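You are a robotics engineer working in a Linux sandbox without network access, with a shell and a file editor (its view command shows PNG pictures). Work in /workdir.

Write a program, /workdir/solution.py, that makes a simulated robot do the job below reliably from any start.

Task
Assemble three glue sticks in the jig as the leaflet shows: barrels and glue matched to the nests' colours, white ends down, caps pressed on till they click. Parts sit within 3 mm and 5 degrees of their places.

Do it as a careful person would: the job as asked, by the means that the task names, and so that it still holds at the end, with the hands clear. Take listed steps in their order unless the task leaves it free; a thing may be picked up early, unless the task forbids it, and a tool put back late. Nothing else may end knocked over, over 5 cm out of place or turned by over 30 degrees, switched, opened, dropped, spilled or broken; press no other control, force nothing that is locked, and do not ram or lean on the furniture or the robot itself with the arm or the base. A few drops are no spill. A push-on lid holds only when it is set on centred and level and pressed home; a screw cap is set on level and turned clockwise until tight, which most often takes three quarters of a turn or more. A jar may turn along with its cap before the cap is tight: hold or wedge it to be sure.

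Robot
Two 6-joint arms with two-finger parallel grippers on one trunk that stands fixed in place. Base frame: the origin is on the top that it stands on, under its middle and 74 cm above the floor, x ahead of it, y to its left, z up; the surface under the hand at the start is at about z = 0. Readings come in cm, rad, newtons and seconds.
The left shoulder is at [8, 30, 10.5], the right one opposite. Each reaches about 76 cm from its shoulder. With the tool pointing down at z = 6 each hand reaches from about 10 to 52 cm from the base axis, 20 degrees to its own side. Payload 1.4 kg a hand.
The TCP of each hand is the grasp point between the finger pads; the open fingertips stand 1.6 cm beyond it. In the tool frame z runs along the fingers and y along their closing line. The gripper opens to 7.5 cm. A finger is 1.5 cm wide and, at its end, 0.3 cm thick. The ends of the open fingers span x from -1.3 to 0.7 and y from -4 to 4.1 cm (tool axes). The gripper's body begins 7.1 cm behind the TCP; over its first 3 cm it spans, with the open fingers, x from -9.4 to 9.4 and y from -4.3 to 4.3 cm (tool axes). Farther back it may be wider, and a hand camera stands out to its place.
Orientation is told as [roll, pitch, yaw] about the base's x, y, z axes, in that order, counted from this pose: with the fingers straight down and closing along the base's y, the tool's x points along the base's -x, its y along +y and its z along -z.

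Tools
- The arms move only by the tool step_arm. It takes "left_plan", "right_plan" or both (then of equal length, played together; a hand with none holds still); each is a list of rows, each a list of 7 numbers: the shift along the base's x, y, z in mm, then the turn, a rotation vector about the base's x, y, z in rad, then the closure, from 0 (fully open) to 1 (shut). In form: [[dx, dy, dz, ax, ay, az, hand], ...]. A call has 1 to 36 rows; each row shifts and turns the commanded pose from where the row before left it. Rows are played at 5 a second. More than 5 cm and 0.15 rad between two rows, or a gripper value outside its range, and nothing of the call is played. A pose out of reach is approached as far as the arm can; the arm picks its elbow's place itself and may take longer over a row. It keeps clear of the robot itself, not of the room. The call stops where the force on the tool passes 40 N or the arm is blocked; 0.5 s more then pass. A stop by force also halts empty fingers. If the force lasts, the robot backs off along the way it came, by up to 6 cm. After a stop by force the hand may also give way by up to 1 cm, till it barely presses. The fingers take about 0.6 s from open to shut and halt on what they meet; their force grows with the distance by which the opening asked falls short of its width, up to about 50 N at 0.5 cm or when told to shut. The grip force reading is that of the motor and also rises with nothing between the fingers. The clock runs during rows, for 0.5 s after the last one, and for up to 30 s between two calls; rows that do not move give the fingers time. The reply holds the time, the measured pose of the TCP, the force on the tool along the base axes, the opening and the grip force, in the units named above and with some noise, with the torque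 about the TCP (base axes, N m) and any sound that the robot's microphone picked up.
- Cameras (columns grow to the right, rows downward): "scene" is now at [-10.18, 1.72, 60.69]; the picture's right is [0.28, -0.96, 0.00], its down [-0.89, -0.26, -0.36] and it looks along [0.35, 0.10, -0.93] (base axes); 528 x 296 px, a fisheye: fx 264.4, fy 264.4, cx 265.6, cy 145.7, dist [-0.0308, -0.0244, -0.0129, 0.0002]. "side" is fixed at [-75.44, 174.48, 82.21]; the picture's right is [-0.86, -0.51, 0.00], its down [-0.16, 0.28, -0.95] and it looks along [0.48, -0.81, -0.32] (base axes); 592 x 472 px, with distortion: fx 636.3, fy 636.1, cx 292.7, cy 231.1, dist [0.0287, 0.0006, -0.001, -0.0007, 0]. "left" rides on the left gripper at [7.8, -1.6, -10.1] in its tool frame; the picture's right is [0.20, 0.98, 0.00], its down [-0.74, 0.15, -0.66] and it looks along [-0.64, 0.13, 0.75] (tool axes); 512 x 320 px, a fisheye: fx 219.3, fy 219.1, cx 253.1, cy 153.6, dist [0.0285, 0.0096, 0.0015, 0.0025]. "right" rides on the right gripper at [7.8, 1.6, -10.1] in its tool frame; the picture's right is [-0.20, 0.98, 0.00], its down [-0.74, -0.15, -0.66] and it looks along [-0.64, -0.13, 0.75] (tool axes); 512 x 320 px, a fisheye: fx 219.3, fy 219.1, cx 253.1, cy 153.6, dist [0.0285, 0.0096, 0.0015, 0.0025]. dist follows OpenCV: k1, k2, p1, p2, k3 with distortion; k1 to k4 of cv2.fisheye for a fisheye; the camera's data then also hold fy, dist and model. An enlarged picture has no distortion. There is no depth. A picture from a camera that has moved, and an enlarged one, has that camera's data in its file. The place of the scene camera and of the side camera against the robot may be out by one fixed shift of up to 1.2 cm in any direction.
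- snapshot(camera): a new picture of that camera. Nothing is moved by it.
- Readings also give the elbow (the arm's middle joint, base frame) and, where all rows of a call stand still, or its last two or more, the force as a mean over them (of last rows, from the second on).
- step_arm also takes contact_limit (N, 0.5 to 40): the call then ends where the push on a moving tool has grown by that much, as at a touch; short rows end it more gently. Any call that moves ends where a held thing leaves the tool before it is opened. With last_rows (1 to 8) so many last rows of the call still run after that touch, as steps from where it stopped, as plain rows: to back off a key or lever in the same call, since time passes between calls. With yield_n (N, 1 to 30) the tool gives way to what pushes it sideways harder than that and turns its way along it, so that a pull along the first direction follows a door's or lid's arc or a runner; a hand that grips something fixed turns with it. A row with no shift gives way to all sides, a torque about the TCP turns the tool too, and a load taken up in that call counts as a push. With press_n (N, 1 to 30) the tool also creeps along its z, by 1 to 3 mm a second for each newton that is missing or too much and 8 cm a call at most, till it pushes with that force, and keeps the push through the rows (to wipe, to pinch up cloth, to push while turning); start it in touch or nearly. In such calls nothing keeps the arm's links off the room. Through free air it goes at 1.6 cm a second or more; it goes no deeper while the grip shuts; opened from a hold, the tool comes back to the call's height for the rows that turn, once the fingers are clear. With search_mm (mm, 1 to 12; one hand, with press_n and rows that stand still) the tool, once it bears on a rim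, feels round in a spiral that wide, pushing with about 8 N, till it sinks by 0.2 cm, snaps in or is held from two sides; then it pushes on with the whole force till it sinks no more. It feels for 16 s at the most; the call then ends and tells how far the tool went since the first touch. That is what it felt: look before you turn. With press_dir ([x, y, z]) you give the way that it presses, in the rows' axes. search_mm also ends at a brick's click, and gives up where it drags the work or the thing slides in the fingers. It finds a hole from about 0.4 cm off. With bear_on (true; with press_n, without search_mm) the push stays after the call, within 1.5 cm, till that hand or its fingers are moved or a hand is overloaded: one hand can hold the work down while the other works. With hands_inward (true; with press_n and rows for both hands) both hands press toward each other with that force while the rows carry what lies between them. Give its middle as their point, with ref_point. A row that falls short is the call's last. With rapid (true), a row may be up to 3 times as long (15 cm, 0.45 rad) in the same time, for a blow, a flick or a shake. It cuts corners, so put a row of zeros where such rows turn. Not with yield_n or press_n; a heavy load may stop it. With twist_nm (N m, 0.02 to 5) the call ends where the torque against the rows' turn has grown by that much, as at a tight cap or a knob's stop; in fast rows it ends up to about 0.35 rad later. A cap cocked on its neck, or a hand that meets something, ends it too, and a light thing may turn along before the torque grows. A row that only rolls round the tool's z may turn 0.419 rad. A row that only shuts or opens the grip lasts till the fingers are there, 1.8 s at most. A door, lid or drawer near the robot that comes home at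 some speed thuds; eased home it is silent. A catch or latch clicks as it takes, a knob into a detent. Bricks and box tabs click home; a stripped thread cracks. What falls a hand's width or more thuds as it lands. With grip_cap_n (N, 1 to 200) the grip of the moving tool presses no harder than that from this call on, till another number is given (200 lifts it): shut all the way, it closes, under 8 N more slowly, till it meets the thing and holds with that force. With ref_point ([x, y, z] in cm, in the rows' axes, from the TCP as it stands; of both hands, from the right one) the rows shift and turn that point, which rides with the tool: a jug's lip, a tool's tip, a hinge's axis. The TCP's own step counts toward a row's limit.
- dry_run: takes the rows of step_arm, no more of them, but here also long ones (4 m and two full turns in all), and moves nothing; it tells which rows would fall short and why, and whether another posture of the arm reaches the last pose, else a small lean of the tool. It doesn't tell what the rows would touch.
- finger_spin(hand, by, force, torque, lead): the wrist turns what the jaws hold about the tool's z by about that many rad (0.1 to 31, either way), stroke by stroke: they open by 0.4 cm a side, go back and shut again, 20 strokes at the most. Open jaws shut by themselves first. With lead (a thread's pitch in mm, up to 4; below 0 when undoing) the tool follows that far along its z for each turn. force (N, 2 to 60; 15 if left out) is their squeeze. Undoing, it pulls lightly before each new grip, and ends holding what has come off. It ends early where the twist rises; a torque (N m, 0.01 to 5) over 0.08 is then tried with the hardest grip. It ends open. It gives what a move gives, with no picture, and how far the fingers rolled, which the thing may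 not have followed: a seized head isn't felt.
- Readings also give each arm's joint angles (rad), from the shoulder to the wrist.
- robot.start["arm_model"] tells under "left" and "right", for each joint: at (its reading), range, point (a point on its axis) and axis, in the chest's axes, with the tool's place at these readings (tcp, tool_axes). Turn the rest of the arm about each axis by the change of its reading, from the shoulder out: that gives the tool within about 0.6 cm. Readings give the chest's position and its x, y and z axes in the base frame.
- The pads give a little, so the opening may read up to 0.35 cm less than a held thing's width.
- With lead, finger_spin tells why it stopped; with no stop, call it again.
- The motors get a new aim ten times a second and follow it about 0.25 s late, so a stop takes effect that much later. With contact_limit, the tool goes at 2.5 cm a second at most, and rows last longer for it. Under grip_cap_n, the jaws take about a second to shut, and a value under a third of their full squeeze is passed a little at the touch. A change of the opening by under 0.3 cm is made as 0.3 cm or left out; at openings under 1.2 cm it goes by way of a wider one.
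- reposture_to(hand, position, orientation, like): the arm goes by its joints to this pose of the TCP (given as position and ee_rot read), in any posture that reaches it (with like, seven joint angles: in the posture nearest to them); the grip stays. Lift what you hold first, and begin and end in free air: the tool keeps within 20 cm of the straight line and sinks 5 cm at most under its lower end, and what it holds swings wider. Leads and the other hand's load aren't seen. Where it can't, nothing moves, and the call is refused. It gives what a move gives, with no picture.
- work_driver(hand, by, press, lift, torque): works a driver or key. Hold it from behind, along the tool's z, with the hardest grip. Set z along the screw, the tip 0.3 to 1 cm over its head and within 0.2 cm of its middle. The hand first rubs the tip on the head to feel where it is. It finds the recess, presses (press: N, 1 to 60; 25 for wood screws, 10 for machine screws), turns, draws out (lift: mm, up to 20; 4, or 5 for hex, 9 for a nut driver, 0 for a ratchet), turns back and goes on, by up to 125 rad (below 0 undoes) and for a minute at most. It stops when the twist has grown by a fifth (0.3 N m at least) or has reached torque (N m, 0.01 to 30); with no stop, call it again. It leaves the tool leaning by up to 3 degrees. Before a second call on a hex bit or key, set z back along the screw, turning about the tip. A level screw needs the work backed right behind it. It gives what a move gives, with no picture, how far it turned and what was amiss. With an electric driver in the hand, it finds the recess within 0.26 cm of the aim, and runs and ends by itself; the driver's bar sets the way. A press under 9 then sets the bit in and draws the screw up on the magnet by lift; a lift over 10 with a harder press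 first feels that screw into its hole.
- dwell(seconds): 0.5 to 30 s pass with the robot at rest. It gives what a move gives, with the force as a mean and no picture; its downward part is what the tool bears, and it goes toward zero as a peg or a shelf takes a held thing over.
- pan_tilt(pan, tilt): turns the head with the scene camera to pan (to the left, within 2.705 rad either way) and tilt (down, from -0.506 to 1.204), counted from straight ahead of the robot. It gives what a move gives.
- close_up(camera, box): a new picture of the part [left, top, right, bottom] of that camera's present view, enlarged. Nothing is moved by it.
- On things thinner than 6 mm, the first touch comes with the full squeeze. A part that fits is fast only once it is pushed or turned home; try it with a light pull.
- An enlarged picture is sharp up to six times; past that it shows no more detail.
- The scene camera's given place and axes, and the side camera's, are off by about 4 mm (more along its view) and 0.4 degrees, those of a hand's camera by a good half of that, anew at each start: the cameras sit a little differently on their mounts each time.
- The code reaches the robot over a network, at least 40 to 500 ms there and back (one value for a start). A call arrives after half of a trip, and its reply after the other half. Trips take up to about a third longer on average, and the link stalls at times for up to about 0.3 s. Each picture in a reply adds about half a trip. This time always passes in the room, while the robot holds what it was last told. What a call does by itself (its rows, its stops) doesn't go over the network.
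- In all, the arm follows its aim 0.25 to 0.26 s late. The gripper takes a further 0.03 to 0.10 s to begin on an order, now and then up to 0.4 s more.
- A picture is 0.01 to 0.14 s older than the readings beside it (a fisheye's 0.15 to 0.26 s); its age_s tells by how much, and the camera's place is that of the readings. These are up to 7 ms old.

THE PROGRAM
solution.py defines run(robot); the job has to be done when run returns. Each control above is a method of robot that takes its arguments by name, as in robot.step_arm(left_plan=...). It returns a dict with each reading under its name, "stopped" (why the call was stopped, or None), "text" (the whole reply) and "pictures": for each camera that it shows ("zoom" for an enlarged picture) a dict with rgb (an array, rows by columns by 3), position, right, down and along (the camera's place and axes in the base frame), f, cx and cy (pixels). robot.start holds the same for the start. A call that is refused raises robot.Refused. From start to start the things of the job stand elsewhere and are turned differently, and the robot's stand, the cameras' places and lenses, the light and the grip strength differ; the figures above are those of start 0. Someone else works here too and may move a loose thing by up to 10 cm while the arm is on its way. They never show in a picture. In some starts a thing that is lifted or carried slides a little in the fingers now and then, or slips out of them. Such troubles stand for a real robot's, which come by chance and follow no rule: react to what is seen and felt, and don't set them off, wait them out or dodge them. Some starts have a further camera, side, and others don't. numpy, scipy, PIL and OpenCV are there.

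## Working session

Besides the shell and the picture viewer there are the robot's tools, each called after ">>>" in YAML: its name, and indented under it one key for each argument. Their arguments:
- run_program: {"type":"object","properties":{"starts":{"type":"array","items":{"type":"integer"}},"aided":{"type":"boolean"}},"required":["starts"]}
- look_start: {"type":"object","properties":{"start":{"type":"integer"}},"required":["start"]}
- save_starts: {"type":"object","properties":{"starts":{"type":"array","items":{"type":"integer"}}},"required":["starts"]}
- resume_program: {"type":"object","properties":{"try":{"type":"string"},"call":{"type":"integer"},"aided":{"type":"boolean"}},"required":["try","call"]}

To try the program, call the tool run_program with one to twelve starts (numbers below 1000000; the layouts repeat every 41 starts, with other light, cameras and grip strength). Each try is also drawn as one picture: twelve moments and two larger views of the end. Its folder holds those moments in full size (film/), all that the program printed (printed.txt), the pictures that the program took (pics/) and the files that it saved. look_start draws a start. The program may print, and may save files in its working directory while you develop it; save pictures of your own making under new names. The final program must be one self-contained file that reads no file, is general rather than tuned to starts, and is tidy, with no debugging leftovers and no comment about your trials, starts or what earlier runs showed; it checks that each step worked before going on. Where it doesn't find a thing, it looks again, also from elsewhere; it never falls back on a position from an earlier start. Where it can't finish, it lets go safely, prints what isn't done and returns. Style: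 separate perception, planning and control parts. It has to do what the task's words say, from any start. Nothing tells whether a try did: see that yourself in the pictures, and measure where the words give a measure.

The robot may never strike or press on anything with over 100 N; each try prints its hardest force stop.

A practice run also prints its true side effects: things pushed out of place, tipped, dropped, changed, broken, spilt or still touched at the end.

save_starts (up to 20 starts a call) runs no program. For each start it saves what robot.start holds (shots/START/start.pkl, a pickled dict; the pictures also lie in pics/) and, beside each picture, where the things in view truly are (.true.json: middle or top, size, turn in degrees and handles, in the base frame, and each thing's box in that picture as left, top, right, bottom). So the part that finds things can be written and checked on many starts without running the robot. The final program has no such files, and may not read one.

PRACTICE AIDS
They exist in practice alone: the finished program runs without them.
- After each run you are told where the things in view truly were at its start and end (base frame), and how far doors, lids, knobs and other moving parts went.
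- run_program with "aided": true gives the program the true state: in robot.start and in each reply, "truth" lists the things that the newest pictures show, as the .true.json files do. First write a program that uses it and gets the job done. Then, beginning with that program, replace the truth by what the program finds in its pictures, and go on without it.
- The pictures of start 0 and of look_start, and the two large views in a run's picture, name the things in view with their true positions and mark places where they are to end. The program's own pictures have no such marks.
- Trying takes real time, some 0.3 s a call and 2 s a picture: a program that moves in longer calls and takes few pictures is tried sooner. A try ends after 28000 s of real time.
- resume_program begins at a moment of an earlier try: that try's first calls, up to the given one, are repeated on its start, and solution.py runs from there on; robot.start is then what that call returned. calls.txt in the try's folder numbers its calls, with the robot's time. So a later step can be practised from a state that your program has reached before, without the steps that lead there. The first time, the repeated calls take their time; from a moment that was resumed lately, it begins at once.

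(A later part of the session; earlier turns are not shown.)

```bash
cd /workdir; cat dev/p3_plan.py
```

```text
# ======================================================================================
# Planning
# ======================================================================================

FULL_OPENING = 7.5
LIFT = 5.0                # height from which a grasp is approached and to which a hand withdraws
JOINT_MARGIN = 0.1


def signed_angle(axis, start, end):
    """The turn about an axis that takes one vector as near as possible to another."""
    along = np.sum(start * axis, -1) * np.sum(end * axis, -1)
    return np.arctan2(np.cross(start, end) @ axis, np.sum(start * end, -1) - along)


def spun(axis, angles, vectors):
    return (turn(np.multiply.outer(angles, axis)) @ vectors[..., None])[..., 0]


class Chain:
    """Kinematics of an arm with a base joint, three parallel pitch joints, a yaw and a roll joint."""
    STIFFNESS = np.array([8000, 8000, 8000, 1000, 1000, 1000])    # N cm per rad

    def __init__(self, start, side):
        model, chest = start["arm_model"][side], np.array(start["chest position"])
        self.used = [i for i, (low, high) in enumerate(model["range"]) if high > low]
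        self.home, self.limits, self.axes = (np.array(model[key], float)[self.used] for key in ("at", "range", "axis"))
        self.axes = unit(self.axes)
        self.points = np.array(model["point"])[self.used] + chest
        self.home_tool = make_pose(model["tcp"] + chest, nearest_rotation(np.transpose(model["tool_axes"])))
        self.wrist = self.points[4] + self.axes[4] * (self.axes[4] @ (self.points[5] - self.points[4]))

    def links(self, joints):
        """For each joint the motion, from the start posture, of the link that follows it."""
        motions, total = [], np.eye(4)
        for i, (axis, point) in enumerate(zip(self.axes, self.points)):
            rotation = turn(np.multiply.outer(joints[..., i] - self.home[i], axis))
            total = total @ make_pose(point - rotation @ point, rotation)
            motions.append(total)
        return motions

    def tool(self, joints):
        return self.links(joints)[-1] @ self.home_tool

    def joints_for(self, poses):
        """Closed-form inverse kinematics; a pose beyond reach gives a stretched elbow."""
        base, pitch, _, _, yaw, roll = self.axes
        foot, shoulder, elbow, hinge = self.points[:4]
        move = poses @ inverse(self.home_tool)
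        wrist = carry(move, [self.wrist])[..., 0, :] - foot
        d_base = signed_angle(base, self.wrist - foot, wrist)
        pointing, sideways = (spun(base, -d_base, move[..., :3, :3] @ axis) for axis in (roll, yaw))
        d_pitch = signed_angle(pitch, roll, pointing)
        d_yaw = signed_angle(yaw, roll, spun(pitch, -d_pitch, pointing))
        d_roll = signed_angle(roll, yaw, spun(yaw, -d_yaw, spun(pitch, -d_pitch, sideways)))
        span = foot + spun(base, -d_base, wrist) + spun(pitch, d_pitch, hinge - self.wrist) - shoulder
        upper, fore = elbow - shoulder, hinge - elbow
        cosine = (norm(span) ** 2 - upper @ upper - fore @ fore) / (2 * norm(upper) * norm(fore))
        d_elbow = np.arccos(np.clip(cosine, -1, 1)) - signed_angle(pitch, upper, fore)
        d_shoulder = signed_angle(pitch, upper + spun(pitch, d_elbow, fore), span)
        joints = self.home + np.stack([d_base, d_shoulder, d_elbow, d_pitch - d_shoulder - d_elbow, d_yaw, d_roll], -1)
        middle = self.limits.mean(1)
        return middle + (joints - middle + np.pi) % (2 * np.pi) - np.pi

    def margin(self, joints):
        """Distance from the joint limits and from the stretched elbow."""
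        limits = np.minimum(joints - self.limits[:, 0], self.limits[:, 1] - joints).min(-1)
        return np.minimum(limits, joints[..., 2] - 0.3)


class Calibration:
    """Where a hand and its camera truly are, learned from the camera's sightings of the jig."""
    SIGMAS = np.array([0.035] * 6 + [0.012] * 6           # joint offsets and their slopes
                      + [0.7, 0.7, 0.2] + [0.003] * 3     # place of the arm
                      + [0.17] * 3 + [0.005] * 3)         # seat of the camera
    FLOOR = np.diag([0.05] * 3 + [0.002] * 3) ** 2        # what the model does not explain

    def __init__(self, chain):
        self.chain, self.sightings = chain, []
        self.values, self.covariance = np.zeros(len(self.SIGMAS)), np.diag(self.SIGMAS ** 2)

    def _terms(self, values, joints):
        offsets = values[:6] + values[6:12] * (joints - self.chain.home)
        return offsets, motion(values[12:18], self.chain.points[0]), motion(values[18:], np.zeros(3))

    def correction(self, joints, values=None):
        """The motion from the hand's pose as read to its true pose."""
        offsets, place, _ = self._terms(self.values if values is None else values, joints)
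        return place @ self.chain.tool(joints + offsets) @ inverse(self.chain.tool(joints))

    def camera(self, joints, as_read, values=None):
        values = self.values if values is None else values
        return self.correction(joints, values) @ as_read @ self._terms(values, joints)[2]

    def links(self, joints):
        offsets, place, _ = self._terms(self.values, joints)
        return [place @ link for link in self.chain.links(joints + offsets)]

    def joints_for(self, poses):
        """The joint readings at which the hand truly has these poses."""
        joints = self.chain.joints_for(inverse(motion(self.values[12:18], self.chain.points[0])) @ poses)
        return joints - self._terms(self.values, joints - self.values[:6])[0]

    def lead_for(self, joints, point, force):
        """How far each joint's aim has to lead for the soft arm to exert a force at a point."""
        torques = [np.cross(point - carry(link, [at])[0], force) @ link[:3, :3] @ axis
                   for link, at, axis in zip(self.links(joints), self.chain.points, self.chain.axes)]
        return torques / self.chain.STIFFNESS

    def add(self, joints, as_read, seen, covariance):
        weight = np.linalg.cholesky(np.linalg.inv(covariance + self.FLOOR)).T
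        self.sightings.append((joints, as_read, seen, weight))
        joints, as_read, seen, weights = map(np.array, zip(*self.sightings))

        def residuals(sigmas):
            miss = twist_between(self.camera(joints, as_read, sigmas * self.SIGMAS), seen)
            return np.concatenate([(weights @ miss[..., None]).ravel(), sigmas])

        fit = least_squares(residuals, self.values / self.SIGMAS, loss="soft_l1", f_scale=2.5, max_nfev=8)
        self.values = fit.x * self.SIGMAS
        self.covariance = np.linalg.inv(fit.jac.T @ fit.jac) * np.outer(self.SIGMAS, self.SIGMAS)


class Body:
    """An arm's shape: balls for keeping clear of things, solids for what it hides and obstructs."""
    # Balls of one finger as (x, distance from its inner face, z, radius) in the tool frame.
    FINGER = np.array([(0.3, 0.15, 1.3, 0.35), (-0.3, 0.15, 1.1, 0.35), (0.3, 0.4, 0.0, 0.5), (-1.3, 0.4, -0.1, 0.5),
                       (0.1, 0.7, -1.5, 0.8), (-2.2, 0.7, -1.5, 0.8), (-0.2, 1.2, -3.3, 1.3), (-3.6, 1.2, -3.5, 1.3),
                       (-0.7, 1.9, -5.5, 2.2), (-4.3, 1.9, -5.7, 2.2), (-7.9, 1.9, -6.2, 2.2)])
    HAND = np.array([(x, y, -7.6, 2.0) for x in (-8.2, -4.4, -0.4) for y in (-4.2, 0, 4.2)]
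                    + [(-4.4, 0, -10, 3.8), (-4.4, 0, -13.5, 3.8), (-8, 0, -10, 2.5)])
    FINGER_CORNERS = np.array([(0.85, 0, 1.65), (0.85, 0.35, 1.65), (-0.4, 0, 1.65), (-0.4, 0.35, 1.65),
                               (0.9, 0, -6), (0.9, 3.4, -5.5), (0.9, 3.4, -6.5), (-8.5, 0, -6), (-8.5, 3.4, -6)])

    def __init__(self, calibration, camera_in_tool):
        self.calibration, self.camera_in_tool, chain = calibration, camera_in_tool, calibration.chain
        foot, shoulder, elbow, hinge, yaw_point, _ = chain.points
        housing = camera_in_tool[:3, 3] - 1.5 * axis_of(camera_in_tool)
        stalk = np.linspace((0, 0, -12.7), housing, 5)[:-1]
        self.hand = np.vstack([self.HAND, np.c_[stalk, np.full(4, 1.3)], [*housing, 2.2]])
        motor = chain.wrist + 1.65 * (yaw_point - chain.wrist)
        self.limbs = [(1, shoulder, elbow, 5.0), (2, elbow, hinge, 5.5), (3, chain.wrist, motor, 5.0)]
        self.pedestal = Solid.rod(foot * [1, 1, 0], shoulder * UP + foot * [1, 1, 0] + 3 * UP, 6.0)
        self.mount = Solid.box(make_pose(foot * [1, 1, 0]), (-4.5, 4.5), (-10.5, 10.5), (0, 1.8))

    def fingers(self, tool, opening):
        return [Solid(carry(tool, (self.FINGER_CORNERS + opening / 2 * EY) * [1, side, 1])) for side in (-1, 1)]

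    def solids(self, joints, opening):
        links = self.calibration.links(joints)
        tool = links[-1] @ self.calibration.chain.home_tool
        limbs = [Solid.rod(*carry(links[link], [start - 3 * unit(end - start), end + 3 * unit(end - start)]), radius)
                 for link, start, end, radius in self.limbs]
        return [*limbs, Solid.box(tool, (-9.5, 1), (-6.5, 6.5), (-9, -6)), *self.fingers(tool, opening),
                Solid.rod(*carry(tool, [(-4.4, 0, -8), (-4.4, 0, -17)]), 3.3),
                Solid.rod(*carry(tool, self.hand[[-5, -1], :3]), 1.4)]

    def clearance(self, joints, obstacles, openings, load=(), headroom=None):
        """The least distance of the arm from the bench, the obstacles and itself.

        `load` are held balls; `headroom` is kept free under them and under the fingers.
        """
        links = self.calibration.links(joints)
        finger = np.vstack([self.FINGER + [0, opening / 2, 0, 0] for opening in np.atleast_1d(openings)])
        balls = np.vstack([self.hand, finger, finger * [1, -1, 1, 1], np.reshape(load, (-1, 4))])
        centres, radii = [carry(links[-1] @ self.calibration.chain.home_tool, balls[:, :3])], [balls[:, 3]]
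        for link, start, end, radius in self.limbs:
            centres.append(carry(links[link], np.linspace(start, end, int(norm(end - start) / 6) + 2)[link == 1:]))
            radii.append(np.full(centres[-1].shape[-2], radius))
        shoulder, elbow = np.moveaxis(carry(links[1], self.limbs[0][1:3]), -2, 0)[..., None, :]
        outer, outer_radii = np.concatenate([centres[0], centres[3]], -2), np.concatenate([radii[0], radii[3]])
        share = np.clip(np.sum((outer - shoulder) * unit(elbow - shoulder), -1) / norm(elbow - shoulder), 0, 1)
        own = np.minimum(norm(outer - shoulder - share[..., None] * (elbow - shoulder)) - self.limbs[0][3],
                         np.minimum(self.pedestal.distance(outer), self.mount.distance(outer))) - outer_radii
        if headroom is not None:
            centres.append(centres[0][..., len(self.hand):, :] - np.multiply.outer(headroom, UP)[..., None, :])
            radii.append(radii[0][len(self.hand):])
        centres, radii = np.concatenate(centres, -2), np.concatenate(radii)
        gaps = centres[..., 2] - radii
        for solid in obstacles:
            near = ((centres > solid.low - 9) & (centres < solid.high + 9)).all(-1)
            gaps[near] = np.minimum(gaps[near], solid.distance(centres[near]) - np.broadcast_to(radii, near.shape)[near])
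        return np.minimum(gaps.min(-1), own.min(-1))


def tool_rotation(azimuth, tilt):
    """Fingers leaning from straight down towards an azimuth, closing level, camera underneath."""
    return (turn(np.multiply.outer(azimuth, UP)) @ turn(np.multiply.outer(tilt, -EY))) @ np.diag([-1.0, 1.0, -1.0])


def load_balls(shape, in_tool):
    levels = np.linspace(0.6 * shape.radius, shape.length - 0.6 * shape.radius, int(shape.length / 1.5) + 1)
    return np.c_[carry(in_tool, np.outer(levels, UP)), np.full(len(levels), 1.1 * shape.radius)]


def plan_path(body, start, goal, obstacles, opening, load, wanted, headroom):
    """Joint waypoints from start to goal on a lazily checked roadmap, or None.

    The wanted clearance and headroom are asked for more and more as the hand gets aside of the two ends.
    """
    chain, random = body.calibration.chain, np.random.default_rng(0)

    def clearance(joints, headroom=None):
        wrist = carry(chain.links(joints)[-1], [chain.wrist])[..., 0, :] - chain.points[0]
        ahead = spun(chain.axes[0], joints[..., 0] - chain.home[0], unit((chain.wrist - chain.points[0]) * [1, 1, 0]))
        return np.minimum(body.clearance(joints, obstacles, opening, load, headroom), np.sum(wrist * ahead, -1) - 5)

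    ends = np.array([start, goal])
    end_gaps, end_poses = clearance(ends), chain.tool(ends)

    def free(joints):
        ways = twist_between(end_poses, chain.tool(joints)[:, None])
        aside, turned = norm(ways[..., :2]), norm(ways[..., 3:])
        needed = np.minimum(wanted, (end_gaps - 0.25 + wanted * (0.08 * aside + turned)).min(1))
        return clearance(joints, np.clip(0.7 * aside.min(1) - 0.5, 0, headroom)) >= needed

    lifted = [chain.joints_for(raised(end_poses, height) @ make_pose(rotation=turn(lean * EY)))
              for height in (4, 9, 15) for lean in (0, -0.3, -0.6)]
    along = start + random.uniform(0, 1, (260, 1)) * (goal - start)
    nodes = np.vstack([*lifted, along + random.normal(0, 1, (260, 6)) * random.uniform(0.1, 0.6, (260, 1))])
    nodes = nodes[chain.margin(nodes) > JOINT_MARGIN]
    nodes = np.vstack([ends, nodes[free(nodes)][:70]])
    lengths = norm((nodes[:, None] - nodes) * [1.5, 1.5, 1.2, 0.8, 0.8, 0.5]) + 0.15
    checked = set()
    for _ in range(400):
        previous = dijkstra(lengths, directed=False, indices=1, return_predecessors=True)[1]
        if previous[0] < 0:
            return None
        route = [0]
        while route[-1] != 1:
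            route.append(previous[route[-1]])
        for a, b in zip(route, route[1:]):
            if (a, b) not in checked:
                if not free(np.linspace(nodes[a], nodes[b], int(lengths[a, b] / 0.035) + 2)).all():
                    lengths[a, b] = lengths[b, a] = 0
                    break
                checked.add((a, b))
        else:
            return nodes[route[1:]]
    return None


@dataclass(frozen=True)
class Handling:
    """How a kind of part is gripped and put in."""
    heights: tuple        # grasp points along the axis, the best first
    tilt: float           # best angle between the fingers and the part's axis
    opening: float        # of the fingers around it
    force: float          # of the grip, N
    mouth: float          # height of the rim that it goes into or over
    gaps: tuple           # heights above that rim at which it is lined up
    depth: float          # how far the hand takes it in
    rise: float           # how far the hand comes straight down, and goes up again


HANDLING = {
    "barrel": Handling((5.2, 4.4, 6.2, 3.4), 0.9, 5.0, 25, JigModel.RIM, (1.6, 0.5), 1.5, 5.0),
    "core": Handling((5.9, 7.2, 4.4, 2.6), 0.55, 4.6, 18, JigModel.FLOOR + 10.4, (1.6, 0.5), 3.0, 5.5),
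    "cap": Handling((2.3, 1.7, 0.8), 0.3, 5.4, 32, JigModel.FLOOR + 10.4, (2.4, 0.5), 1.55, 4.5),
}
TILTS = np.radians(np.arange(-175, 181, 5))
SPINS = make_pose(rotation=turn(np.outer(np.radians(np.arange(0, 360, 10)), UP)))


@dataclass
class Transfer:
    """One way to take a part for putting it somewhere; the poses are the hand's."""
    side: str
    cost: float
    above: np.ndarray
    grasp: np.ndarray


def posture_cost(body, poses, obstacles, openings):
    """Cost of hand poses: small with room to spare, high with hardly any, infinite with none."""
    joints = body.calibration.joints_for(poses)
    margin, cost = body.calibration.chain.margin(joints), np.full(poses.shape[:-2], np.inf)
    usable = margin > 0.03
    if usable.any():
        gap, margin = body.clearance(joints[usable], obstacles, openings), margin[usable]
        tight = (gap < 0.1) | (margin < JOINT_MARGIN)
        cost[usable] = np.where(gap > -0.15, 2 * ramp(gap, 1.6, 0) ** 2 + 2 * ramp(margin, 0.4, 0) ** 2 + 8 * tight, np.inf)
    return cost


def stance_options(body, poses, obstacles, part, in_jig):
    """Cost of each hand pose at a part, and the pose from which the hand comes down to it."""
    handling, slant = HANDLING[part.kind], np.abs(poses[..., 2, 1])
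    tried = (slant < 0.3) & (angle_between(axis_of(poses), -UP) < (1.9 if in_jig else 1.25))
    cost, above = np.full(slant.shape, np.inf), poses.copy()
    cost[tried] = posture_cost(body, poses[tried], obstacles, (handling.opening, 2 * part.shape.radius))
    usable = np.isfinite(cost)
    if usable.any():
        over_top = np.maximum(LIFT, part.solid.high[2] + 3.0 - poses[usable][:, 2, 3])
        rise, leans = (handling.rise, [0.0]) if in_jig else (over_top, [0.0, -0.17, -0.34])    # a lean eases the wrist
        ways = [[raised(poses[usable], share * rise) @ make_pose(rotation=turn(share * lean * EY)) for share in (0.5, 1)]
                for lean in leans]
        costs = np.array([0.4 * sum(posture_cost(body, stop, obstacles, handling.opening) for stop in way) + abs(lean)
                          for lean, way in zip(leans, ways)])
        cost[usable] += costs.min(0)
        above[usable] = np.array([way[1] for way in ways])[costs.argmin(0), np.arange(usable.sum())]
    outward = unit((origin(poses) - body.calibration.chain.points[0]) * [1, 1, 0])
    return cost + 6 * slant + (1.5 if in_jig else 0.2) * np.sum(poses[..., :3, 1] * outward, -1) ** 2, above


def spins_of(pose):
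    """A round part's pose, turned about its axis in steps."""
    return axial_pose(origin(pose), axis_of(pose)) @ SPINS


def grips(kind):
    """Hand poses (height, tilt) in a part's frame; a flat grip is shallow, to spare the fingertips."""
    points = np.array(HANDLING[kind].heights)[:, None, None] * UP - np.outer(np.sin(TILTS) ** 3, EX) * 0.7
    return make_pose(points, tool_rotation(np.zeros_like(TILTS), TILTS))


class GripTable:
    """For each arm and each grip of a part, the best way for the hand to stand and what it costs."""

    def __init__(self, bodies, part, obstacles, in_jig=False):
        handling, self.sides, rows = HANDLING[part.kind], list(bodies), []
        poses = spins_of(part.pose) @ grips(part.kind)[:, :, None]
        for side, body in bodies.items():
            cost, above = stance_options(body, poses, obstacles[side], part, in_jig)
            best = (*np.indices(cost.shape[:2]), cost.argmin(-1))
            rows.append((cost[best], poses[best], above[best]))
        self.cost, self.poses, self.above = map(np.array, zip(*rows))
        self.cost += 0.2 * np.arange(len(handling.heights))[:, None] + in_jig * 1.5 * np.abs(TILTS - handling.tilt)

    def transfer_to(self, target):
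        """The cheapest transfer from this pose of the part to another."""
        total = self.cost + target.cost
        best = np.unravel_index(total.argmin(), total.shape)
        return Transfer(self.sides[best[0]], total[best], self.above[best], self.poses[best])


def staging_poses(part, spots, bases):
    """Poses in which a part may rest on the bench between two grips, at a few well spread spots."""
    chosen, shape = [], part.shape
    for spot in sorted(spots, key=lambda spot: min(abs(norm((spot - base)[:2]) - 24) for base in bases)):
        if len(chosen) < 8 and all(norm(spot - other) > 7 for other in chosen):
            chosen.append(spot)
    for spot in chosen:
        yield make_pose(spot)
        for axis in heading(np.arange(8) * np.pi / 4):
            yield axial_pose(spot + shape.radius * UP - shape.length / 2 * axis, axis)


def plan_relay(bodies, part, source, target, spots, obstacles):
    """The best way to set a part down for a new grip: the cost of both legs, the first leg and the pose."""
    bases, options = [body.calibration.chain.points[0] for body in bodies.values()], [(np.inf, None, None)]
    for pose in staging_poses(part, spots, bases):
        stage = GripTable(bodies, part.moved_to(pose), obstacles)
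        first = source.transfer_to(stage)
        options.append((first.cost + stage.transfer_to(target).cost, first, pose))
    return min(options, key=lambda option: option[0])


def plan_views(body, jig, obstacles, count=3):
    """Postures, unlike each other, in which the hand camera sees the jig from its long side."""
    places = grid((-20, 1, 4), (-24, 25, 4), (17, 26, 4))
    rotations = tool_rotation(*grid((-1.2, 1.3, 0.3), (0.15, 1.0, 0.2)).T)
    poses = make_pose(carry(jig, places)[:, None], rotations).reshape(-1, 4, 4)
    sight = carry(inverse(poses @ body.camera_in_tool), [origin(jig)])[:, 0]
    along_jig = np.abs(unit(origin(poses @ body.camera_in_tool) - origin(jig)) @ jig[:3, 1])
    framed = (angle_between(sight, np.array([0, -0.27, 1])) < 0.22) & (norm(sight) < 36) & (along_jig < 0.62)
    joints, along_jig = body.calibration.joints_for(poses[framed]), along_jig[framed]
    usable = (body.calibration.chain.margin(joints) > 0.2) & (body.clearance(joints, obstacles, FULL_OPENING) > 4)
    joints, merit, views = joints[usable], -along_jig[usable], []
    while len(views) < min(count, len(joints)):
        views.append(joints[merit.argmax()])
        merit = norm(joints[:, None] - views).min(1) - 0.7 * along_jig[usable]
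    return views
```

```bash
cd /workdir; cat dev/p4_ctrl.py
```

```text
# ======================================================================================
# Control
# ======================================================================================

class Setback(Exception):
    """A step did not work; the bench has to be looked at anew."""


class Camera:
    """Takes whole pictures and close-ups; `correct` turns a camera pose as read into the true one."""

    def __init__(self, robot, name, correct):
        self.robot, self.name, self.correct = robot, name, correct
        picture = robot.start["pictures"][name]
        self.lens, self.gains = Lens(picture), white_gains(picture["rgb"])

    def whole(self):
        return self._view(self.robot.snapshot(camera=self.name)["pictures"][self.name])

    def close_up(self, pose, points, margin):
        """An enlarged view of some points and what lies within `margin` of them, for the camera at `pose`."""
        local = carry(inverse(pose), points)
        pixels = self.lens.project(np.vstack([local + margin * way for way in (EX, -EX, EY, -EY)]))
        pixels = np.clip(pixels, 0, self.lens.size - 1)
        side = np.clip(np.ptp(pixels, axis=0).max(), 86, self.lens.size.min() - 1)
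        corner = np.clip((pixels.min(0) + pixels.max(0) - side) / 2, 0, self.lens.size - 1 - side)
        box = [int(value) for value in (*corner, *(corner + side))]
        return self._view(self.robot.close_up(camera=self.name, box=box)["pictures"]["zoom"])

    def _view(self, picture):
        return View(picture, self.correct(camera_pose(picture)), self.gains)


class Head:
    """The scene camera; its error of place is found from the jig."""
    TILT = 0.95

    def __init__(self, robot):
        self.robot, self.pan, self.error = robot, None, np.eye(4)
        self.camera = Camera(robot, "scene", lambda as_read: self.error @ as_read)

    def face(self, pan):
        if pan != self.pan:
            self.robot.pan_tilt(pan=pan, tilt=self.TILT)
            self.pan = pan


class Arm:
    """Moves one arm in true poses, as its calibration gives them."""
    ROW_SHIFT, ROW_TURN, MAX_ROWS = 3.6, 0.13, 36
    TUCKED = (-0.3, 1.85, 1.2)    # shoulder, elbow and wrist
    REARED = (-0.62, 1.55, 0.4)
    AHEAD = (0.0, 1.3, 1.2)

    def __init__(self, robot, side):
        self.robot, self.side, self.reading, self.closure, self.snaps = robot, side, robot.start, 0.0, 0
        self.chain, self.aim = Chain(robot.start, side), self.as_read
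        self.calibration = Calibration(self.chain)
        self.body = Body(self.calibration, inverse(self.as_read) @ camera_pose(robot.start["pictures"][side]))
        self.camera = Camera(robot, side, lambda as_read: self.calibration.camera(self.joints, as_read))

    def read(self, name):
        return np.array(self.reading[f"{self.side}_{name}"], float)

    @property
    def joints(self):
        return self.read("joint angles")[self.chain.used]

    @property
    def width(self):
        return float(self.read("grip_width"))

    @property
    def as_read(self):
        rotation = Rotation.from_euler("xyz", self.read("ee_rot")).as_matrix()
        return make_pose(self.read("position"), rotation @ np.diag([-1.0, 1.0, -1.0]))

    @property
    def pose(self):
        return self.calibration.correction(self.joints) @ self.as_read

    @property
    def camera_as_read(self):
        return self.as_read @ self.body.camera_in_tool

    def look(self, points, margin):
        return self.camera.close_up(self.camera.correct(self.camera_as_read), points, margin)

    def fingers(self):
        return self.body.fingers(self.pose, self.width + 0.1)

    def solids(self):
        return [self.body.pedestal, self.body.mount, *self.body.solids(self.joints, self.width)]

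    def posture(self, pitches):
        """Joints with the arm in the plane straight ahead of its base."""
        swung = signed_angle(self.chain.axes[0], self.chain.wrist - self.chain.points[0], EX)
        return np.array([self.chain.home[0] + swung, *pitches, np.pi / 2, 0.0])

    def play(self, twists, rest=0, **options):
        """Plays rows of shifts and turns, then `rest` still rows; tells whether nothing stopped them."""
        twists = np.vstack([np.reshape(twists, (-1, 6)), np.zeros((rest, 6))])
        for chunk in np.array_split(twists, -(-len(twists) // self.MAX_ROWS)):
            rows = np.c_[10 * chunk[:, :3], chunk[:, 3:], np.full(len(chunk), self.closure)]
            self.reading = self.robot.step_arm(**{f"{self.side}_plan": rows.tolist()}, **options)
            self.snaps += any(sound in str(self.reading.get("heard")) for sound in ("snap", "click"))
            for twist in chunk:
                self.aim = motion(twist, origin(self.aim)) @ self.aim
            if self.reading["stopped"] or "out of reach" in self.reading["text"]:
                self.aim = self.as_read
            if self.reading["stopped"]:
                return False
        return True

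    def glide(self, twist, stride=1.5, **options):
        count = int(max(norm(twist[:3]) / stride, norm(twist[3:]) / 0.07)) + 1
        return self.play([twist / count] * count, **options)

    def follow(self, waypoints):
        """Moves through joint waypoints, easing in and out."""
        corners = np.vstack([self.joints, waypoints])
        dense = np.vstack([np.linspace(a, b, 60) for a, b in zip(corners, corners[1:])])
        poses = self.chain.tool(dense)
        steps = twist_between(poses[:-1], poses[1:])
        effort = np.max([norm(steps[:, :3]) / self.ROW_SHIFT, norm(steps[:, 3:]) / self.ROW_TURN,
                         np.abs(np.diff(dense, axis=0)).max(1) / self.ROW_TURN], 0)
        progress = np.r_[0, np.cumsum(effort)]
        pace = np.r_[0.3, 0.65, np.ones(max(int(progress[-1]) - 1, 1)), 0.65, 0.3]
        marks = np.r_[0, np.cumsum(pace)] * progress[-1] / pace.sum()
        poses = self.chain.tool(np.transpose([np.interp(marks, progress, column) for column in dense.T]))
        if not self.play(twist_between(poses[:-1], poses[1:])):
            raise Setback(f"the {self.side} arm was stopped on its way: {self.reading['stopped']}")

    def travel(self, goal, obstacles, load=()):
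        """Moves to a posture on a way that keeps clear of the obstacles."""
        for wanted, headroom in ((2.5, 4.0), (2.5, 0.0), (1.0, 0.0)):
            path = plan_path(self.body, self.joints, goal, obstacles, self.width, load, wanted, headroom)
            if path is not None:
                return self.follow(path)
        raise Setback(f"the {self.side} arm finds no free way")

    def miss(self, target):
        """The twist, in read poses, that is left to a true pose."""
        correction = self.calibration.correction(self.calibration.joints_for(target))
        return twist_between(self.as_read, inverse(correction) @ target)

    def move(self, target, stride=1.5, **options):
        """Moves in a straight line; tells whether nothing stopped it."""
        return self.glide(self.miss(target), stride, **options)

    @property
    def held_up(self):
        """How far the hand stays above its aim."""
        return self.as_read[2, 3] - self.aim[2, 3]

    def lean(self, joints, point, forces):
        """Aims past a posture so that the hand exerts these forces, one a row, at a point."""
        aims = self.chain.tool(np.array([joints + self.calibration.lead_for(joints, point, force) for force in forces]))
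        return self.glide(twist_between(self.aim, aims[0])) and (
            len(aims) == 1 or self.play(twist_between(aims[:-1], aims[1:])))

    def relax(self):
        """Brings the aim back to where the hand is, so that it stops pushing."""
        for _ in range(3):
            lag = twist_between(self.aim, self.as_read)
            if norm(lag[:3]) > 0.35 or norm(lag[3:]) > 0.02:
                self.glide(lag, 1.0)

    def settle(self, target, point, tolerance, tries=8):
        """Works against the joints' friction until a point of the hand's frame is where the target has it."""
        for _ in range(tries):
            off = (carry(target, [point]) - carry(self.pose, [point]))[0]
            askew = norm(self.miss(target)[3:]) > 0.02
            if norm(off * [1, 1, 0.3]) < tolerance and not askew:
                return
            if not self.move(target if askew else make_pose(off) @ self.pose):
                raise Setback(f"the {self.side} hand was stopped: {self.reading['stopped']}")

    def open(self, width):
        self.closure = 1 - width / FULL_OPENING
        self.play([], rest=2)

    def shut(self, force):
        self.closure = 1.0
        self.play([], rest=5, grip_cap_n=force)
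```

```bash
cd /workdir; cat dev/p5_task.py
```

```text
# ======================================================================================
# The job
# ======================================================================================

VIEWPOINTS = ((0.0, Arm.REARED), (-0.8, Arm.AHEAD), (0.8, Arm.AHEAD))    # pan of the head, posture of the arms


class Lookout:
    """Keeps the knowledge of the bench up to date with the head camera."""

    def __init__(self, head, arms):
        self.head, self.arms, self.bench, self.staging = head, arms, None, []

    def robot_solids(self):
        return [Bench.POLE_FOOT, *itertools.chain(*(arm.solids() for arm in self.arms.values()))]

    def find_jig(self):
        """Finds the jig, reads its labels, and corrects the camera's place and colours by it."""
        camera, blinds = self.head.camera, self.robot_solids()
        whole = camera.whole()
        for rough in likely_jigs(whole, blinds)[:3]:
            view = camera.close_up(whole.pose, carry(rough, JigModel.plate_points()), 4)
            model = JigModel(read_labels(view, rough))
            seen = locate(view, model, Guess(rough, 0.7 * np.eye(3), [0.004 * EX, 0.004 * EY, 0.04 * UP]), blinds)
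            if seen.sure and seen.support > 0.6:
                jig = level_frame(origin(seen.pose), seen.pose[:3, 0])
                self.bench, camera.gains = Bench(jig, model), white_gains(plate_colours(view, seen.pose))
                self.head.error = make_pose(origin(jig) - origin(seen.pose))
                return True
        return False

    def survey(self):
        """Finds the leaflet, the parts that are still loose, and free places for setting a part down."""
        bench, survey = self.bench, Survey(self.head.camera, self.bench, self.robot_solids())
        blinds = survey.robot_solids + bench.nest_solids
        if bench.leaflet is None or likeness(survey.whole, LeafletModel(), bench.leaflet, blinds) < 0.6:
            places = grid((26, 58, 1.2), (-46, 46, 1.5), (-0.6, 0.65, 0.075))
            leaflet, score = find_fixture(survey.whole, LeafletModel(), places, blinds)
            bench.leaflet = leaflet if score > 0.5 else bench.leaflet
        survey.update()
        if self.head.pan == 0:
            self.staging = bench.free_spots(survey.whole, survey.blinds())

    def seen_in_seat(self, kind, colour):
        camera = self.head.camera
        view = camera.close_up(camera.whole().pose, [self.bench.nests[colour] + 7 * UP], 7)
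        return self.bench.seen_in_seat(view, kind, colour, self.robot_solids())


class Hand:
    """What one arm does with a part."""
    GRIP_DOUBTS = (0.35, 0.06), (1.2, 0.25), (1.4, 0.6)    # how far a held part may have slid and turned

    def __init__(self, arm, other, bench):
        self.arm, self.other, self.bench = arm, other, bench
        self.part = self.in_tool = None
        self.shift = np.zeros(3)    # from where a stick is to where this hand's camera last had it

    def obstacles(self, *without):
        return self.bench.obstacles(*without) + self.other.solids()

    def travel(self, joints):
        self.arm.travel(joints, self.obstacles(), load_balls(self.part.shape, self.in_tool) if self.part else ())

    def park(self, pitches):
        if np.abs(self.arm.posture(pitches) - self.arm.joints).max() > 0.1:
            self.travel(self.arm.posture(pitches))

    def calibrate(self):
        """Learns the arm's errors from a few views of the jig."""
        arm, jig, good = self.arm, self.bench.jig, 0
        for joints in plan_views(arm.body, jig, self.obstacles(), 6):
            self.travel(joints)
            doubt = 0.3 if good else 1.0
            view = arm.look(carry(jig, JigModel.plate_points()), 2 + 3 * doubt)
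            guess = Guess(jig, 0.9 * doubt * np.eye(3), 0.045 * doubt * np.eye(3), view.eye)
            seen = locate(view, self.bench.jig_model, guess, arm.fingers() + [part.solid for part in self.bench.loose])
            if seen.sure and seen.support > 0.7:
                arm.calibration.add(arm.joints, arm.camera_as_read, jig @ inverse(seen.pose) @ view.pose, seen.covariance)
                arm.camera.gains = arm.camera.gains if good else white_gains(plate_colours(view, seen.pose))
                good += 1
            if good == 3:
                break
        if not good:
            raise Setback(f"the {arm.side} hand's camera does not find the jig")

    def sight(self, part, across):
        """Corrects the part's pose from close by; a part that is not there is struck off."""
        view = self.arm.look(carry(part.pose, [(0, 0, 0), (0, 0, part.shape.length)]), part.shape.radius + 2.5 * across)
        guess = part.guess(across, 0.3, 0.015, 0.1 * across)
        seen = locate(view, part.model, guess, self.arm.fingers() + self.bench.solids(part))
        if not seen.sure or norm(part.moved_to(seen.pose).centre - part.centre) > 2.6:
            self.bench.remove(part)
            raise Setback(f"the {part} is not where it was")
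        part.pose = seen.pose

    def grip(self, part, transfer):
        """Goes to the part, finds it from close by and grips it; returns the pose that the hand came down from."""
        arm, handling = self.arm, HANDLING[part.kind]
        arm.open(handling.opening)
        self.travel(arm.calibration.joints_for(transfer.above))
        above, grasp = inverse(part.pose) @ transfer.above, inverse(part.pose) @ transfer.grasp
        self.sight(part, 0.9)
        arm.settle(part.pose @ above, np.zeros(3), 0.2, tries=3)
        self.sight(part, 0.3)
        self.bench.remove(part)
        if arm.move(raised(part.pose @ grasp, 1.2), contact_limit=12):
            arm.settle(part.pose @ grasp, np.zeros(3), 0.12, tries=4)
            arm.shut(handling.force)
            if self.fits(part):
                self.part, self.in_tool = part, inverse(grasp)
                return part.pose @ above
            arm.open(handling.opening)
        arm.move(part.pose @ above)
        raise Setback(f"the fingers do not get hold of the {part}")

    def take(self, part, transfer):
        self.arm.move(self.grip(part, transfer))
        self.measure_grip()

    def fits(self, part):
        return abs(self.arm.width + 0.15 - 2 * part.shape.radius) < 0.35

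    def check_grip(self):
        if not self.fits(self.part):
            part, self.part = self.part, None
            raise Setback(f"the {part} has slipped out of the fingers")

    def held(self):
        return self.part.moved_to(self.arm.pose @ self.in_tool)

    def measure_grip(self, view=None):
        """Finds how the part sits in the fingers; tells whether it has neither slid nor turned much."""
        self.check_grip()
        hand, before, misses = self.arm.pose, self.held().pose, 0
        x, y, z = hand[:3, :3].T
        for _ in range(6):
            expected, (slide, pivot) = self.held().pose, self.GRIP_DOUBTS[misses]
            view = view or self.arm.look([origin(hand), origin(expected)], 3 + 3.5 * slide)
            turns = [pivot * y, 0.012 * np.cross(y, axis_of(expected))]
            guess = Guess(expected, [slide * x, 0.15 * y, slide * z], turns, origin(hand))
            seen, view = locate(view, self.part.model, guess, self.arm.fingers() + self.bench.solids()), None
            if not seen.sure:
                misses = min(misses + 1, len(self.GRIP_DOUBTS) - 1)
                continue
            self.in_tool, change = inverse(hand) @ seen.pose, twist_between(before, seen.pose)
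            if norm(seen.sigmas) < 2.5 and angle_between(axis_of(seen.pose), axis_of(expected)) < 0.08:
                return norm(change[:3]) < 1.5 and norm(change[3:]) < 0.2
        raise Setback(f"the {self.part} is not seen in the fingers")

    def carry_to(self, pose, in_jig, *without):
        """Carries the part to above a pose, turned about its axis as suits the arm."""
        for _ in range(3):
            self.check_grip()
            poses = spins_of(pose) @ inverse(self.in_tool)
            cost, above = stance_options(self.arm.body, poses, self.obstacles(*without), self.part.moved_to(pose), in_jig)
            if not np.isfinite(cost.min()):
                break
            self.travel(self.arm.calibration.joints_for(above[cost.argmin()]))
            if self.measure_grip():
                return
        raise Setback(f"the {self.part} cannot be brought there with this grip")

    def hand_pose_for(self, foot, axis=UP):
        """The hand pose, near the present one, that gives the held part this lower end and axis."""
        now = self.held().pose
        return make_pose(foot, swing(axis_of(now), axis) @ now[:3, :3]) @ inverse(self.in_tool)

    def find_mouth(self, view, colour, doubt):
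        """Corrects `shift` by the nest or barrel that takes the held part; tells whether it was seen."""
        bench, kind = self.bench, self.part.kind
        blinds, pivot = self.arm.fingers() + [self.held().solid], self.mouth(colour)
        if kind == "barrel":
            pose, model, tilt = bench.jig, bench.jig_model, 0.005
            blinds += [part.solid for part in [*bench.placed.values(), *bench.loose]]
        else:
            pose, tilt = bench.placed["barrel", colour].pose, 0.01
            model = RoundModel("barrel" if kind == "core" else "filled barrel", colour)
            blinds += bench.solids(*bench.stick(colour))
        guess = Guess(make_pose(self.shift) @ pose, doubt * np.eye(3), tilt * np.eye(3), pivot)
        seen = locate(view, model, guess, blinds)
        if seen.sure:
            self.shift = self.shift + carry(seen.pose @ inverse(guess.pose), [pivot])[0] - pivot
        return seen.sure

    def mouth(self, colour):
        """The middle of the rim that the held part goes into or over."""
        return self.bench.nests[colour] + HANDLING[self.part.kind].mouth * UP + self.shift

    def line_up(self, colour):
        """Brings the part's lower end over the mouth by eye, step by step; tells whether it is there."""
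        arm, gaps, found = self.arm, HANDLING[self.part.kind].gaps, False
        for gap in (*gaps, gaps[-1], gaps[-1]):
            ends = carry(self.held().pose, [(0, 0, 0), (0, 0, self.part.shape.length)])
            view = arm.look([self.mouth(colour) - 2.5 * UP, *ends], 2.6)
            if not self.measure_grip(view):
                return False
            found |= self.find_mouth(view, colour, 0.1 if found else 0.35)
            off = origin(self.held().pose) - self.mouth(colour)
            if found and norm(off[:2]) < 0.07 and off[2] < gaps[-1] + 0.3:
                break
            height = gap if found else gaps[0]
            arm.settle(self.hand_pose_for(self.mouth(colour) + height * UP), origin(self.in_tool), 0.04)
        if not found:
            raise Setback(f"the place for the {self.part} is not seen")
        return True

    def lower(self, foot, axis=UP):
        """Lowers the part until its end is at a point or it bears on something; tells how far it is short."""
        for step in range(12):
            height = (origin(self.held().pose) - foot)[2]
            if height < 0.15 or self.arm.held_up > 0.8:
                break
            self.arm.move(self.hand_pose_for(foot + max(height - (0.45 if step < 3 else 0.8), 0) * UP, axis), 0.5)
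        self.arm.relax()
        self.check_grip()
        return (origin(self.held().pose) - foot)[2]

    def rock(self):
        """Leans lightly on the part and rocks it, to ease it past an edge."""
        forces = 1.2 * heading(np.arange(13) * np.pi / 3) - 3.5 * UP
        self.arm.lean(self.arm.joints, origin(self.held().pose), forces)
        self.arm.relax()

    def insert(self, colour):
        """Lowers the lined-up part; tells whether it is well in."""
        depth = HANDLING[self.part.kind].depth
        foot = self.mouth(colour) - depth * UP
        short = self.lower(foot)
        if short > depth - 0.9:
            self.rock()
            short = self.lower(foot)
        return short < depth - 0.9 and norm((origin(self.held().pose) - foot)[:2]) < 0.7

    def press(self):
        """Presses the cap straight down, harder and harder; tells whether it snapped on."""
        arm, joints, point, snaps = self.arm, self.arm.joints, self.held().centre, self.arm.snaps
        for force in range(7, 50, 3):
            if not arm.lean(joints, point, [-force * UP]) or arm.snaps > snaps:
                break
        arm.relax()
        return arm.snaps > snaps

    def leave_in(self):
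        """Lets go of a part that is in its stick, of a cap after pressing it on."""
        fast = self.part.kind != "cap" or self.press() or self.press()
        self.let_go(HANDLING[self.part.kind].rise)
        if not fast:
            raise Setback("the cap has not snapped on")

    def put_in(self, colour):
        """Brings the part into or over the mouth that takes it."""
        arm, handling = self.arm, HANDLING[self.part.kind]
        under = self.bench.stick(colour) if self.part.kind == "cap" else ()
        for _ in range(4):
            self.carry_to(make_pose(self.mouth(colour) - handling.depth * UP), True, *under)
            if self.line_up(colour) and self.insert(colour):
                return
            arm.move(raised(arm.pose, max((self.mouth(colour) - origin(self.held().pose))[2] + handling.gaps[0], 0)))
        raise Setback(f"the {self.part} does not go in")

    def seen_in_seat(self, kind, colour):
        part = self.bench.seated(kind, colour)
        view = self.arm.look([part.centre, origin(part.pose) + part.shape.length * UP], 3.5)
        return self.bench.seen_in_seat(view, kind, colour, self.arm.fingers(), self.shift)

    def set_down(self, pose):
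        """Puts the part down in a pose on the bench or in its holder."""
        self.carry_to(pose, False)
        foot, axis = origin(pose), axis_of(pose)
        self.arm.settle(self.hand_pose_for(foot + 0.9 * UP, axis), np.zeros(3), 0.15, tries=4)
        self.lower(foot - 1.2 * UP, axis)
        self.bench.loose.append(self.part.moved_to(pose))
        self.let_go(4)

    def free(self, spots):
        """Stops pushing and rises clear; a held part goes back where it came from, or to a free place."""
        self.arm.relax()
        self.part = self.part if self.part and self.fits(self.part) else None
        if origin(self.arm.pose)[2] < 22:
            self.arm.move(raised(self.arm.pose, LIFT))
        if self.part:
            for pose in [self.part.pose, *staging_poses(self.part, spots, [self.arm.chain.points[0]])]:
                with contextlib.suppress(Setback):
                    return self.part and self.set_down(pose)
            self.lower(origin(self.held().pose) * [1, 1, 0], axis_of(self.held().pose))
            self.let_go(4)

    def let_go(self, rise):
        self.arm.open(HANDLING[self.part.kind].opening)
        self.part = None
        self.arm.move(raised(self.arm.pose, rise))


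class Job:
    """The order of the work and the answers to setbacks."""
    ATTEMPTS = 7    # for one part

    def __init__(self, robot):
        self.robot, self.head = robot, Head(robot)
        self.arms = {side: Arm(robot, side) for side in ("left", "right")}
        self.lookout, self.hands = Lookout(self.head, self.arms), {}
        self.random = np.random.default_rng(0)

    @property
    def bench(self):
        return self.lookout.bench

    def prepare(self):
        """Finds the jig and the parts, and calibrates the arms."""
        for arm in self.arms.values():
            arm.follow([arm.posture(Arm.TUCKED), arm.posture(Arm.REARED)])
        for pan in (0.0, 0.3, -0.3):
            self.head.face(pan)
            if self.lookout.find_jig():
                break
        else:
            raise Setback("the jig is not found")
        left, right = self.arms.values()
        self.hands = {"left": Hand(left, right, self.bench), "right": Hand(right, left, self.bench)}
        self.look_around()
        for hand in self.hands.values():
            hand.calibrate()
            self.stand_back()

    def stand_back(self, viewpoint=VIEWPOINTS[0]):
        self.head.face(viewpoint[0])
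        for hand in self.hands.values():
            hand.park(viewpoint[1])

    def look_around(self):
        """Surveys the bench, from more than one viewpoint if a part is missing."""
        for viewpoint in VIEWPOINTS:
            self.stand_back(viewpoint)
            self.lookout.survey()
            if not self.bench.missing():
                break
        self.stand_back()

    def choose_transfer(self, kind, colour, variety):
        """The part to take, how, and where to set it down if it needs a new grip on the way."""
        bench, handling = self.bench, HANDLING[kind]
        parts = bench.loose_for(kind, colour)
        if not parts:
            raise Setback(f"no {kind} is found for the {colour} stick")
        bodies = {side: arm.body for side, arm in self.arms.items()}
        under = bench.stick(colour) if kind == "cap" else ()
        inside = parts[0].moved_to(make_pose(bench.nests[colour] + (handling.mouth - handling.depth) * UP))
        target = GripTable(bodies, inside, {side: hand.obstacles(*under) for side, hand in self.hands.items()}, True)
        around = [{side: hand.obstacles(part) for side, hand in self.hands.items()} for part in parts]
        sources = [GripTable(bodies, part, obstacles) for part, obstacles in zip(parts, around)]
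        for source in sources:
            source.cost += variety * (self.random.random(source.cost.shape) + self.random.random())
        part, source, obstacles = min(zip(parts, sources, around), key=lambda option: option[1].transfer_to(target).cost)
        transfer, stage = source.transfer_to(target), None
        if transfer.cost > 4.5:
            cost, first, pose = plan_relay(bodies, part, source, target, self.lookout.staging, obstacles)
            if cost + 1.5 < transfer.cost:
                transfer, stage = first, pose
        if not np.isfinite(transfer.cost):
            raise Setback(f"no hand can bring the {part} to the jig")
        return part, transfer, stage

    def advance(self, kind, colour, variety):
        """One attempt to bring a part home, or to a place from which it can be."""
        part, transfer, stage = self.choose_transfer(kind, colour, variety)
        hand = self.hands[transfer.side]
        hand.shift = np.zeros(3)
        if kind == "cap" and self.bench.sits_on(part, colour):
            hand.grip(part, transfer)
        else:
            hand.take(part, transfer)
            if stage is not None:
                return hand.set_down(stage)
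            hand.put_in(colour)
        hand.leave_in()
        seen = hand.seen_in_seat(kind, colour)
        self.stand_back()
        seen = seen or self.lookout.seen_in_seat(kind, colour)
        if seen and not self.bench.is_home(seen, colour):
            raise Setback(f"the {part} has not gone home")
        self.bench.place(kind, colour)

    def recover(self):
        """After a setback: no hand keeps pushing or holding anything."""
        for hand in self.hands.values():
            with contextlib.suppress(Setback, self.robot.Refused):
                hand.free(self.lookout.staging)

    def check_seat(self, kind, colour):
        """A part that went missing may be in its stick; a cap there still has to be pressed."""
        bench = self.bench
        if bench.seated(kind, colour).key in bench.missing():
            self.stand_back()
            seen = self.lookout.seen_in_seat(kind, colour)
            if seen and kind != "cap" and bench.is_home(seen, colour):
                bench.place(kind, colour)
            elif seen:
                bench.loose.append(seen)

    def assemble(self, kind):
        """Brings the parts of a kind home, in all sticks that are ready for them."""
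        bench = self.bench
        ready = [colour for colour in bench.nests if len(bench.stick(colour)) == KINDS.index(kind)]
        attempts = dict.fromkeys(sorted(ready, key=lambda colour: bench.nests[colour][1]), 0)
        while due := [colour for colour, count in attempts.items()
                      if count < self.ATTEMPTS and (kind, colour) not in bench.placed]:
            colour = min(due, key=lambda colour: (attempts[colour] // 3, not bench.loose_for(kind, colour)))
            try:
                self.look_around()
                self.advance(kind, colour, 0.7 * max(attempts[colour] - 1, 0))
            except (Setback, self.robot.Refused) as setback:
                print(f"Setback: {setback}")
                self.recover()
                with contextlib.suppress(Setback, self.robot.Refused):
                    self.check_seat(kind, colour)
            attempts[colour] += 1

    def finish(self):
        """Clears the hands and tells what is not done."""
        self.recover()
        with contextlib.suppress(Setback, self.robot.Refused):
            self.stand_back()
        placed = self.bench.placed if self.bench else {}
        undone = [f"the {kind} of the {colour} stick" for colour in HUES for kind in KINDS if (kind, colour) not in placed]
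        print(f"Not done: {', '.join(undone)}." if undone else "All three glue sticks are assembled.")


def run(robot):
    job = Job(robot)
    try:
        job.prepare()
        for kind in KINDS:
            job.assemble(kind)
    except (Setback, robot.Refused) as setback:
        print(f"Cannot go on: {setback}")
    job.finish()
```

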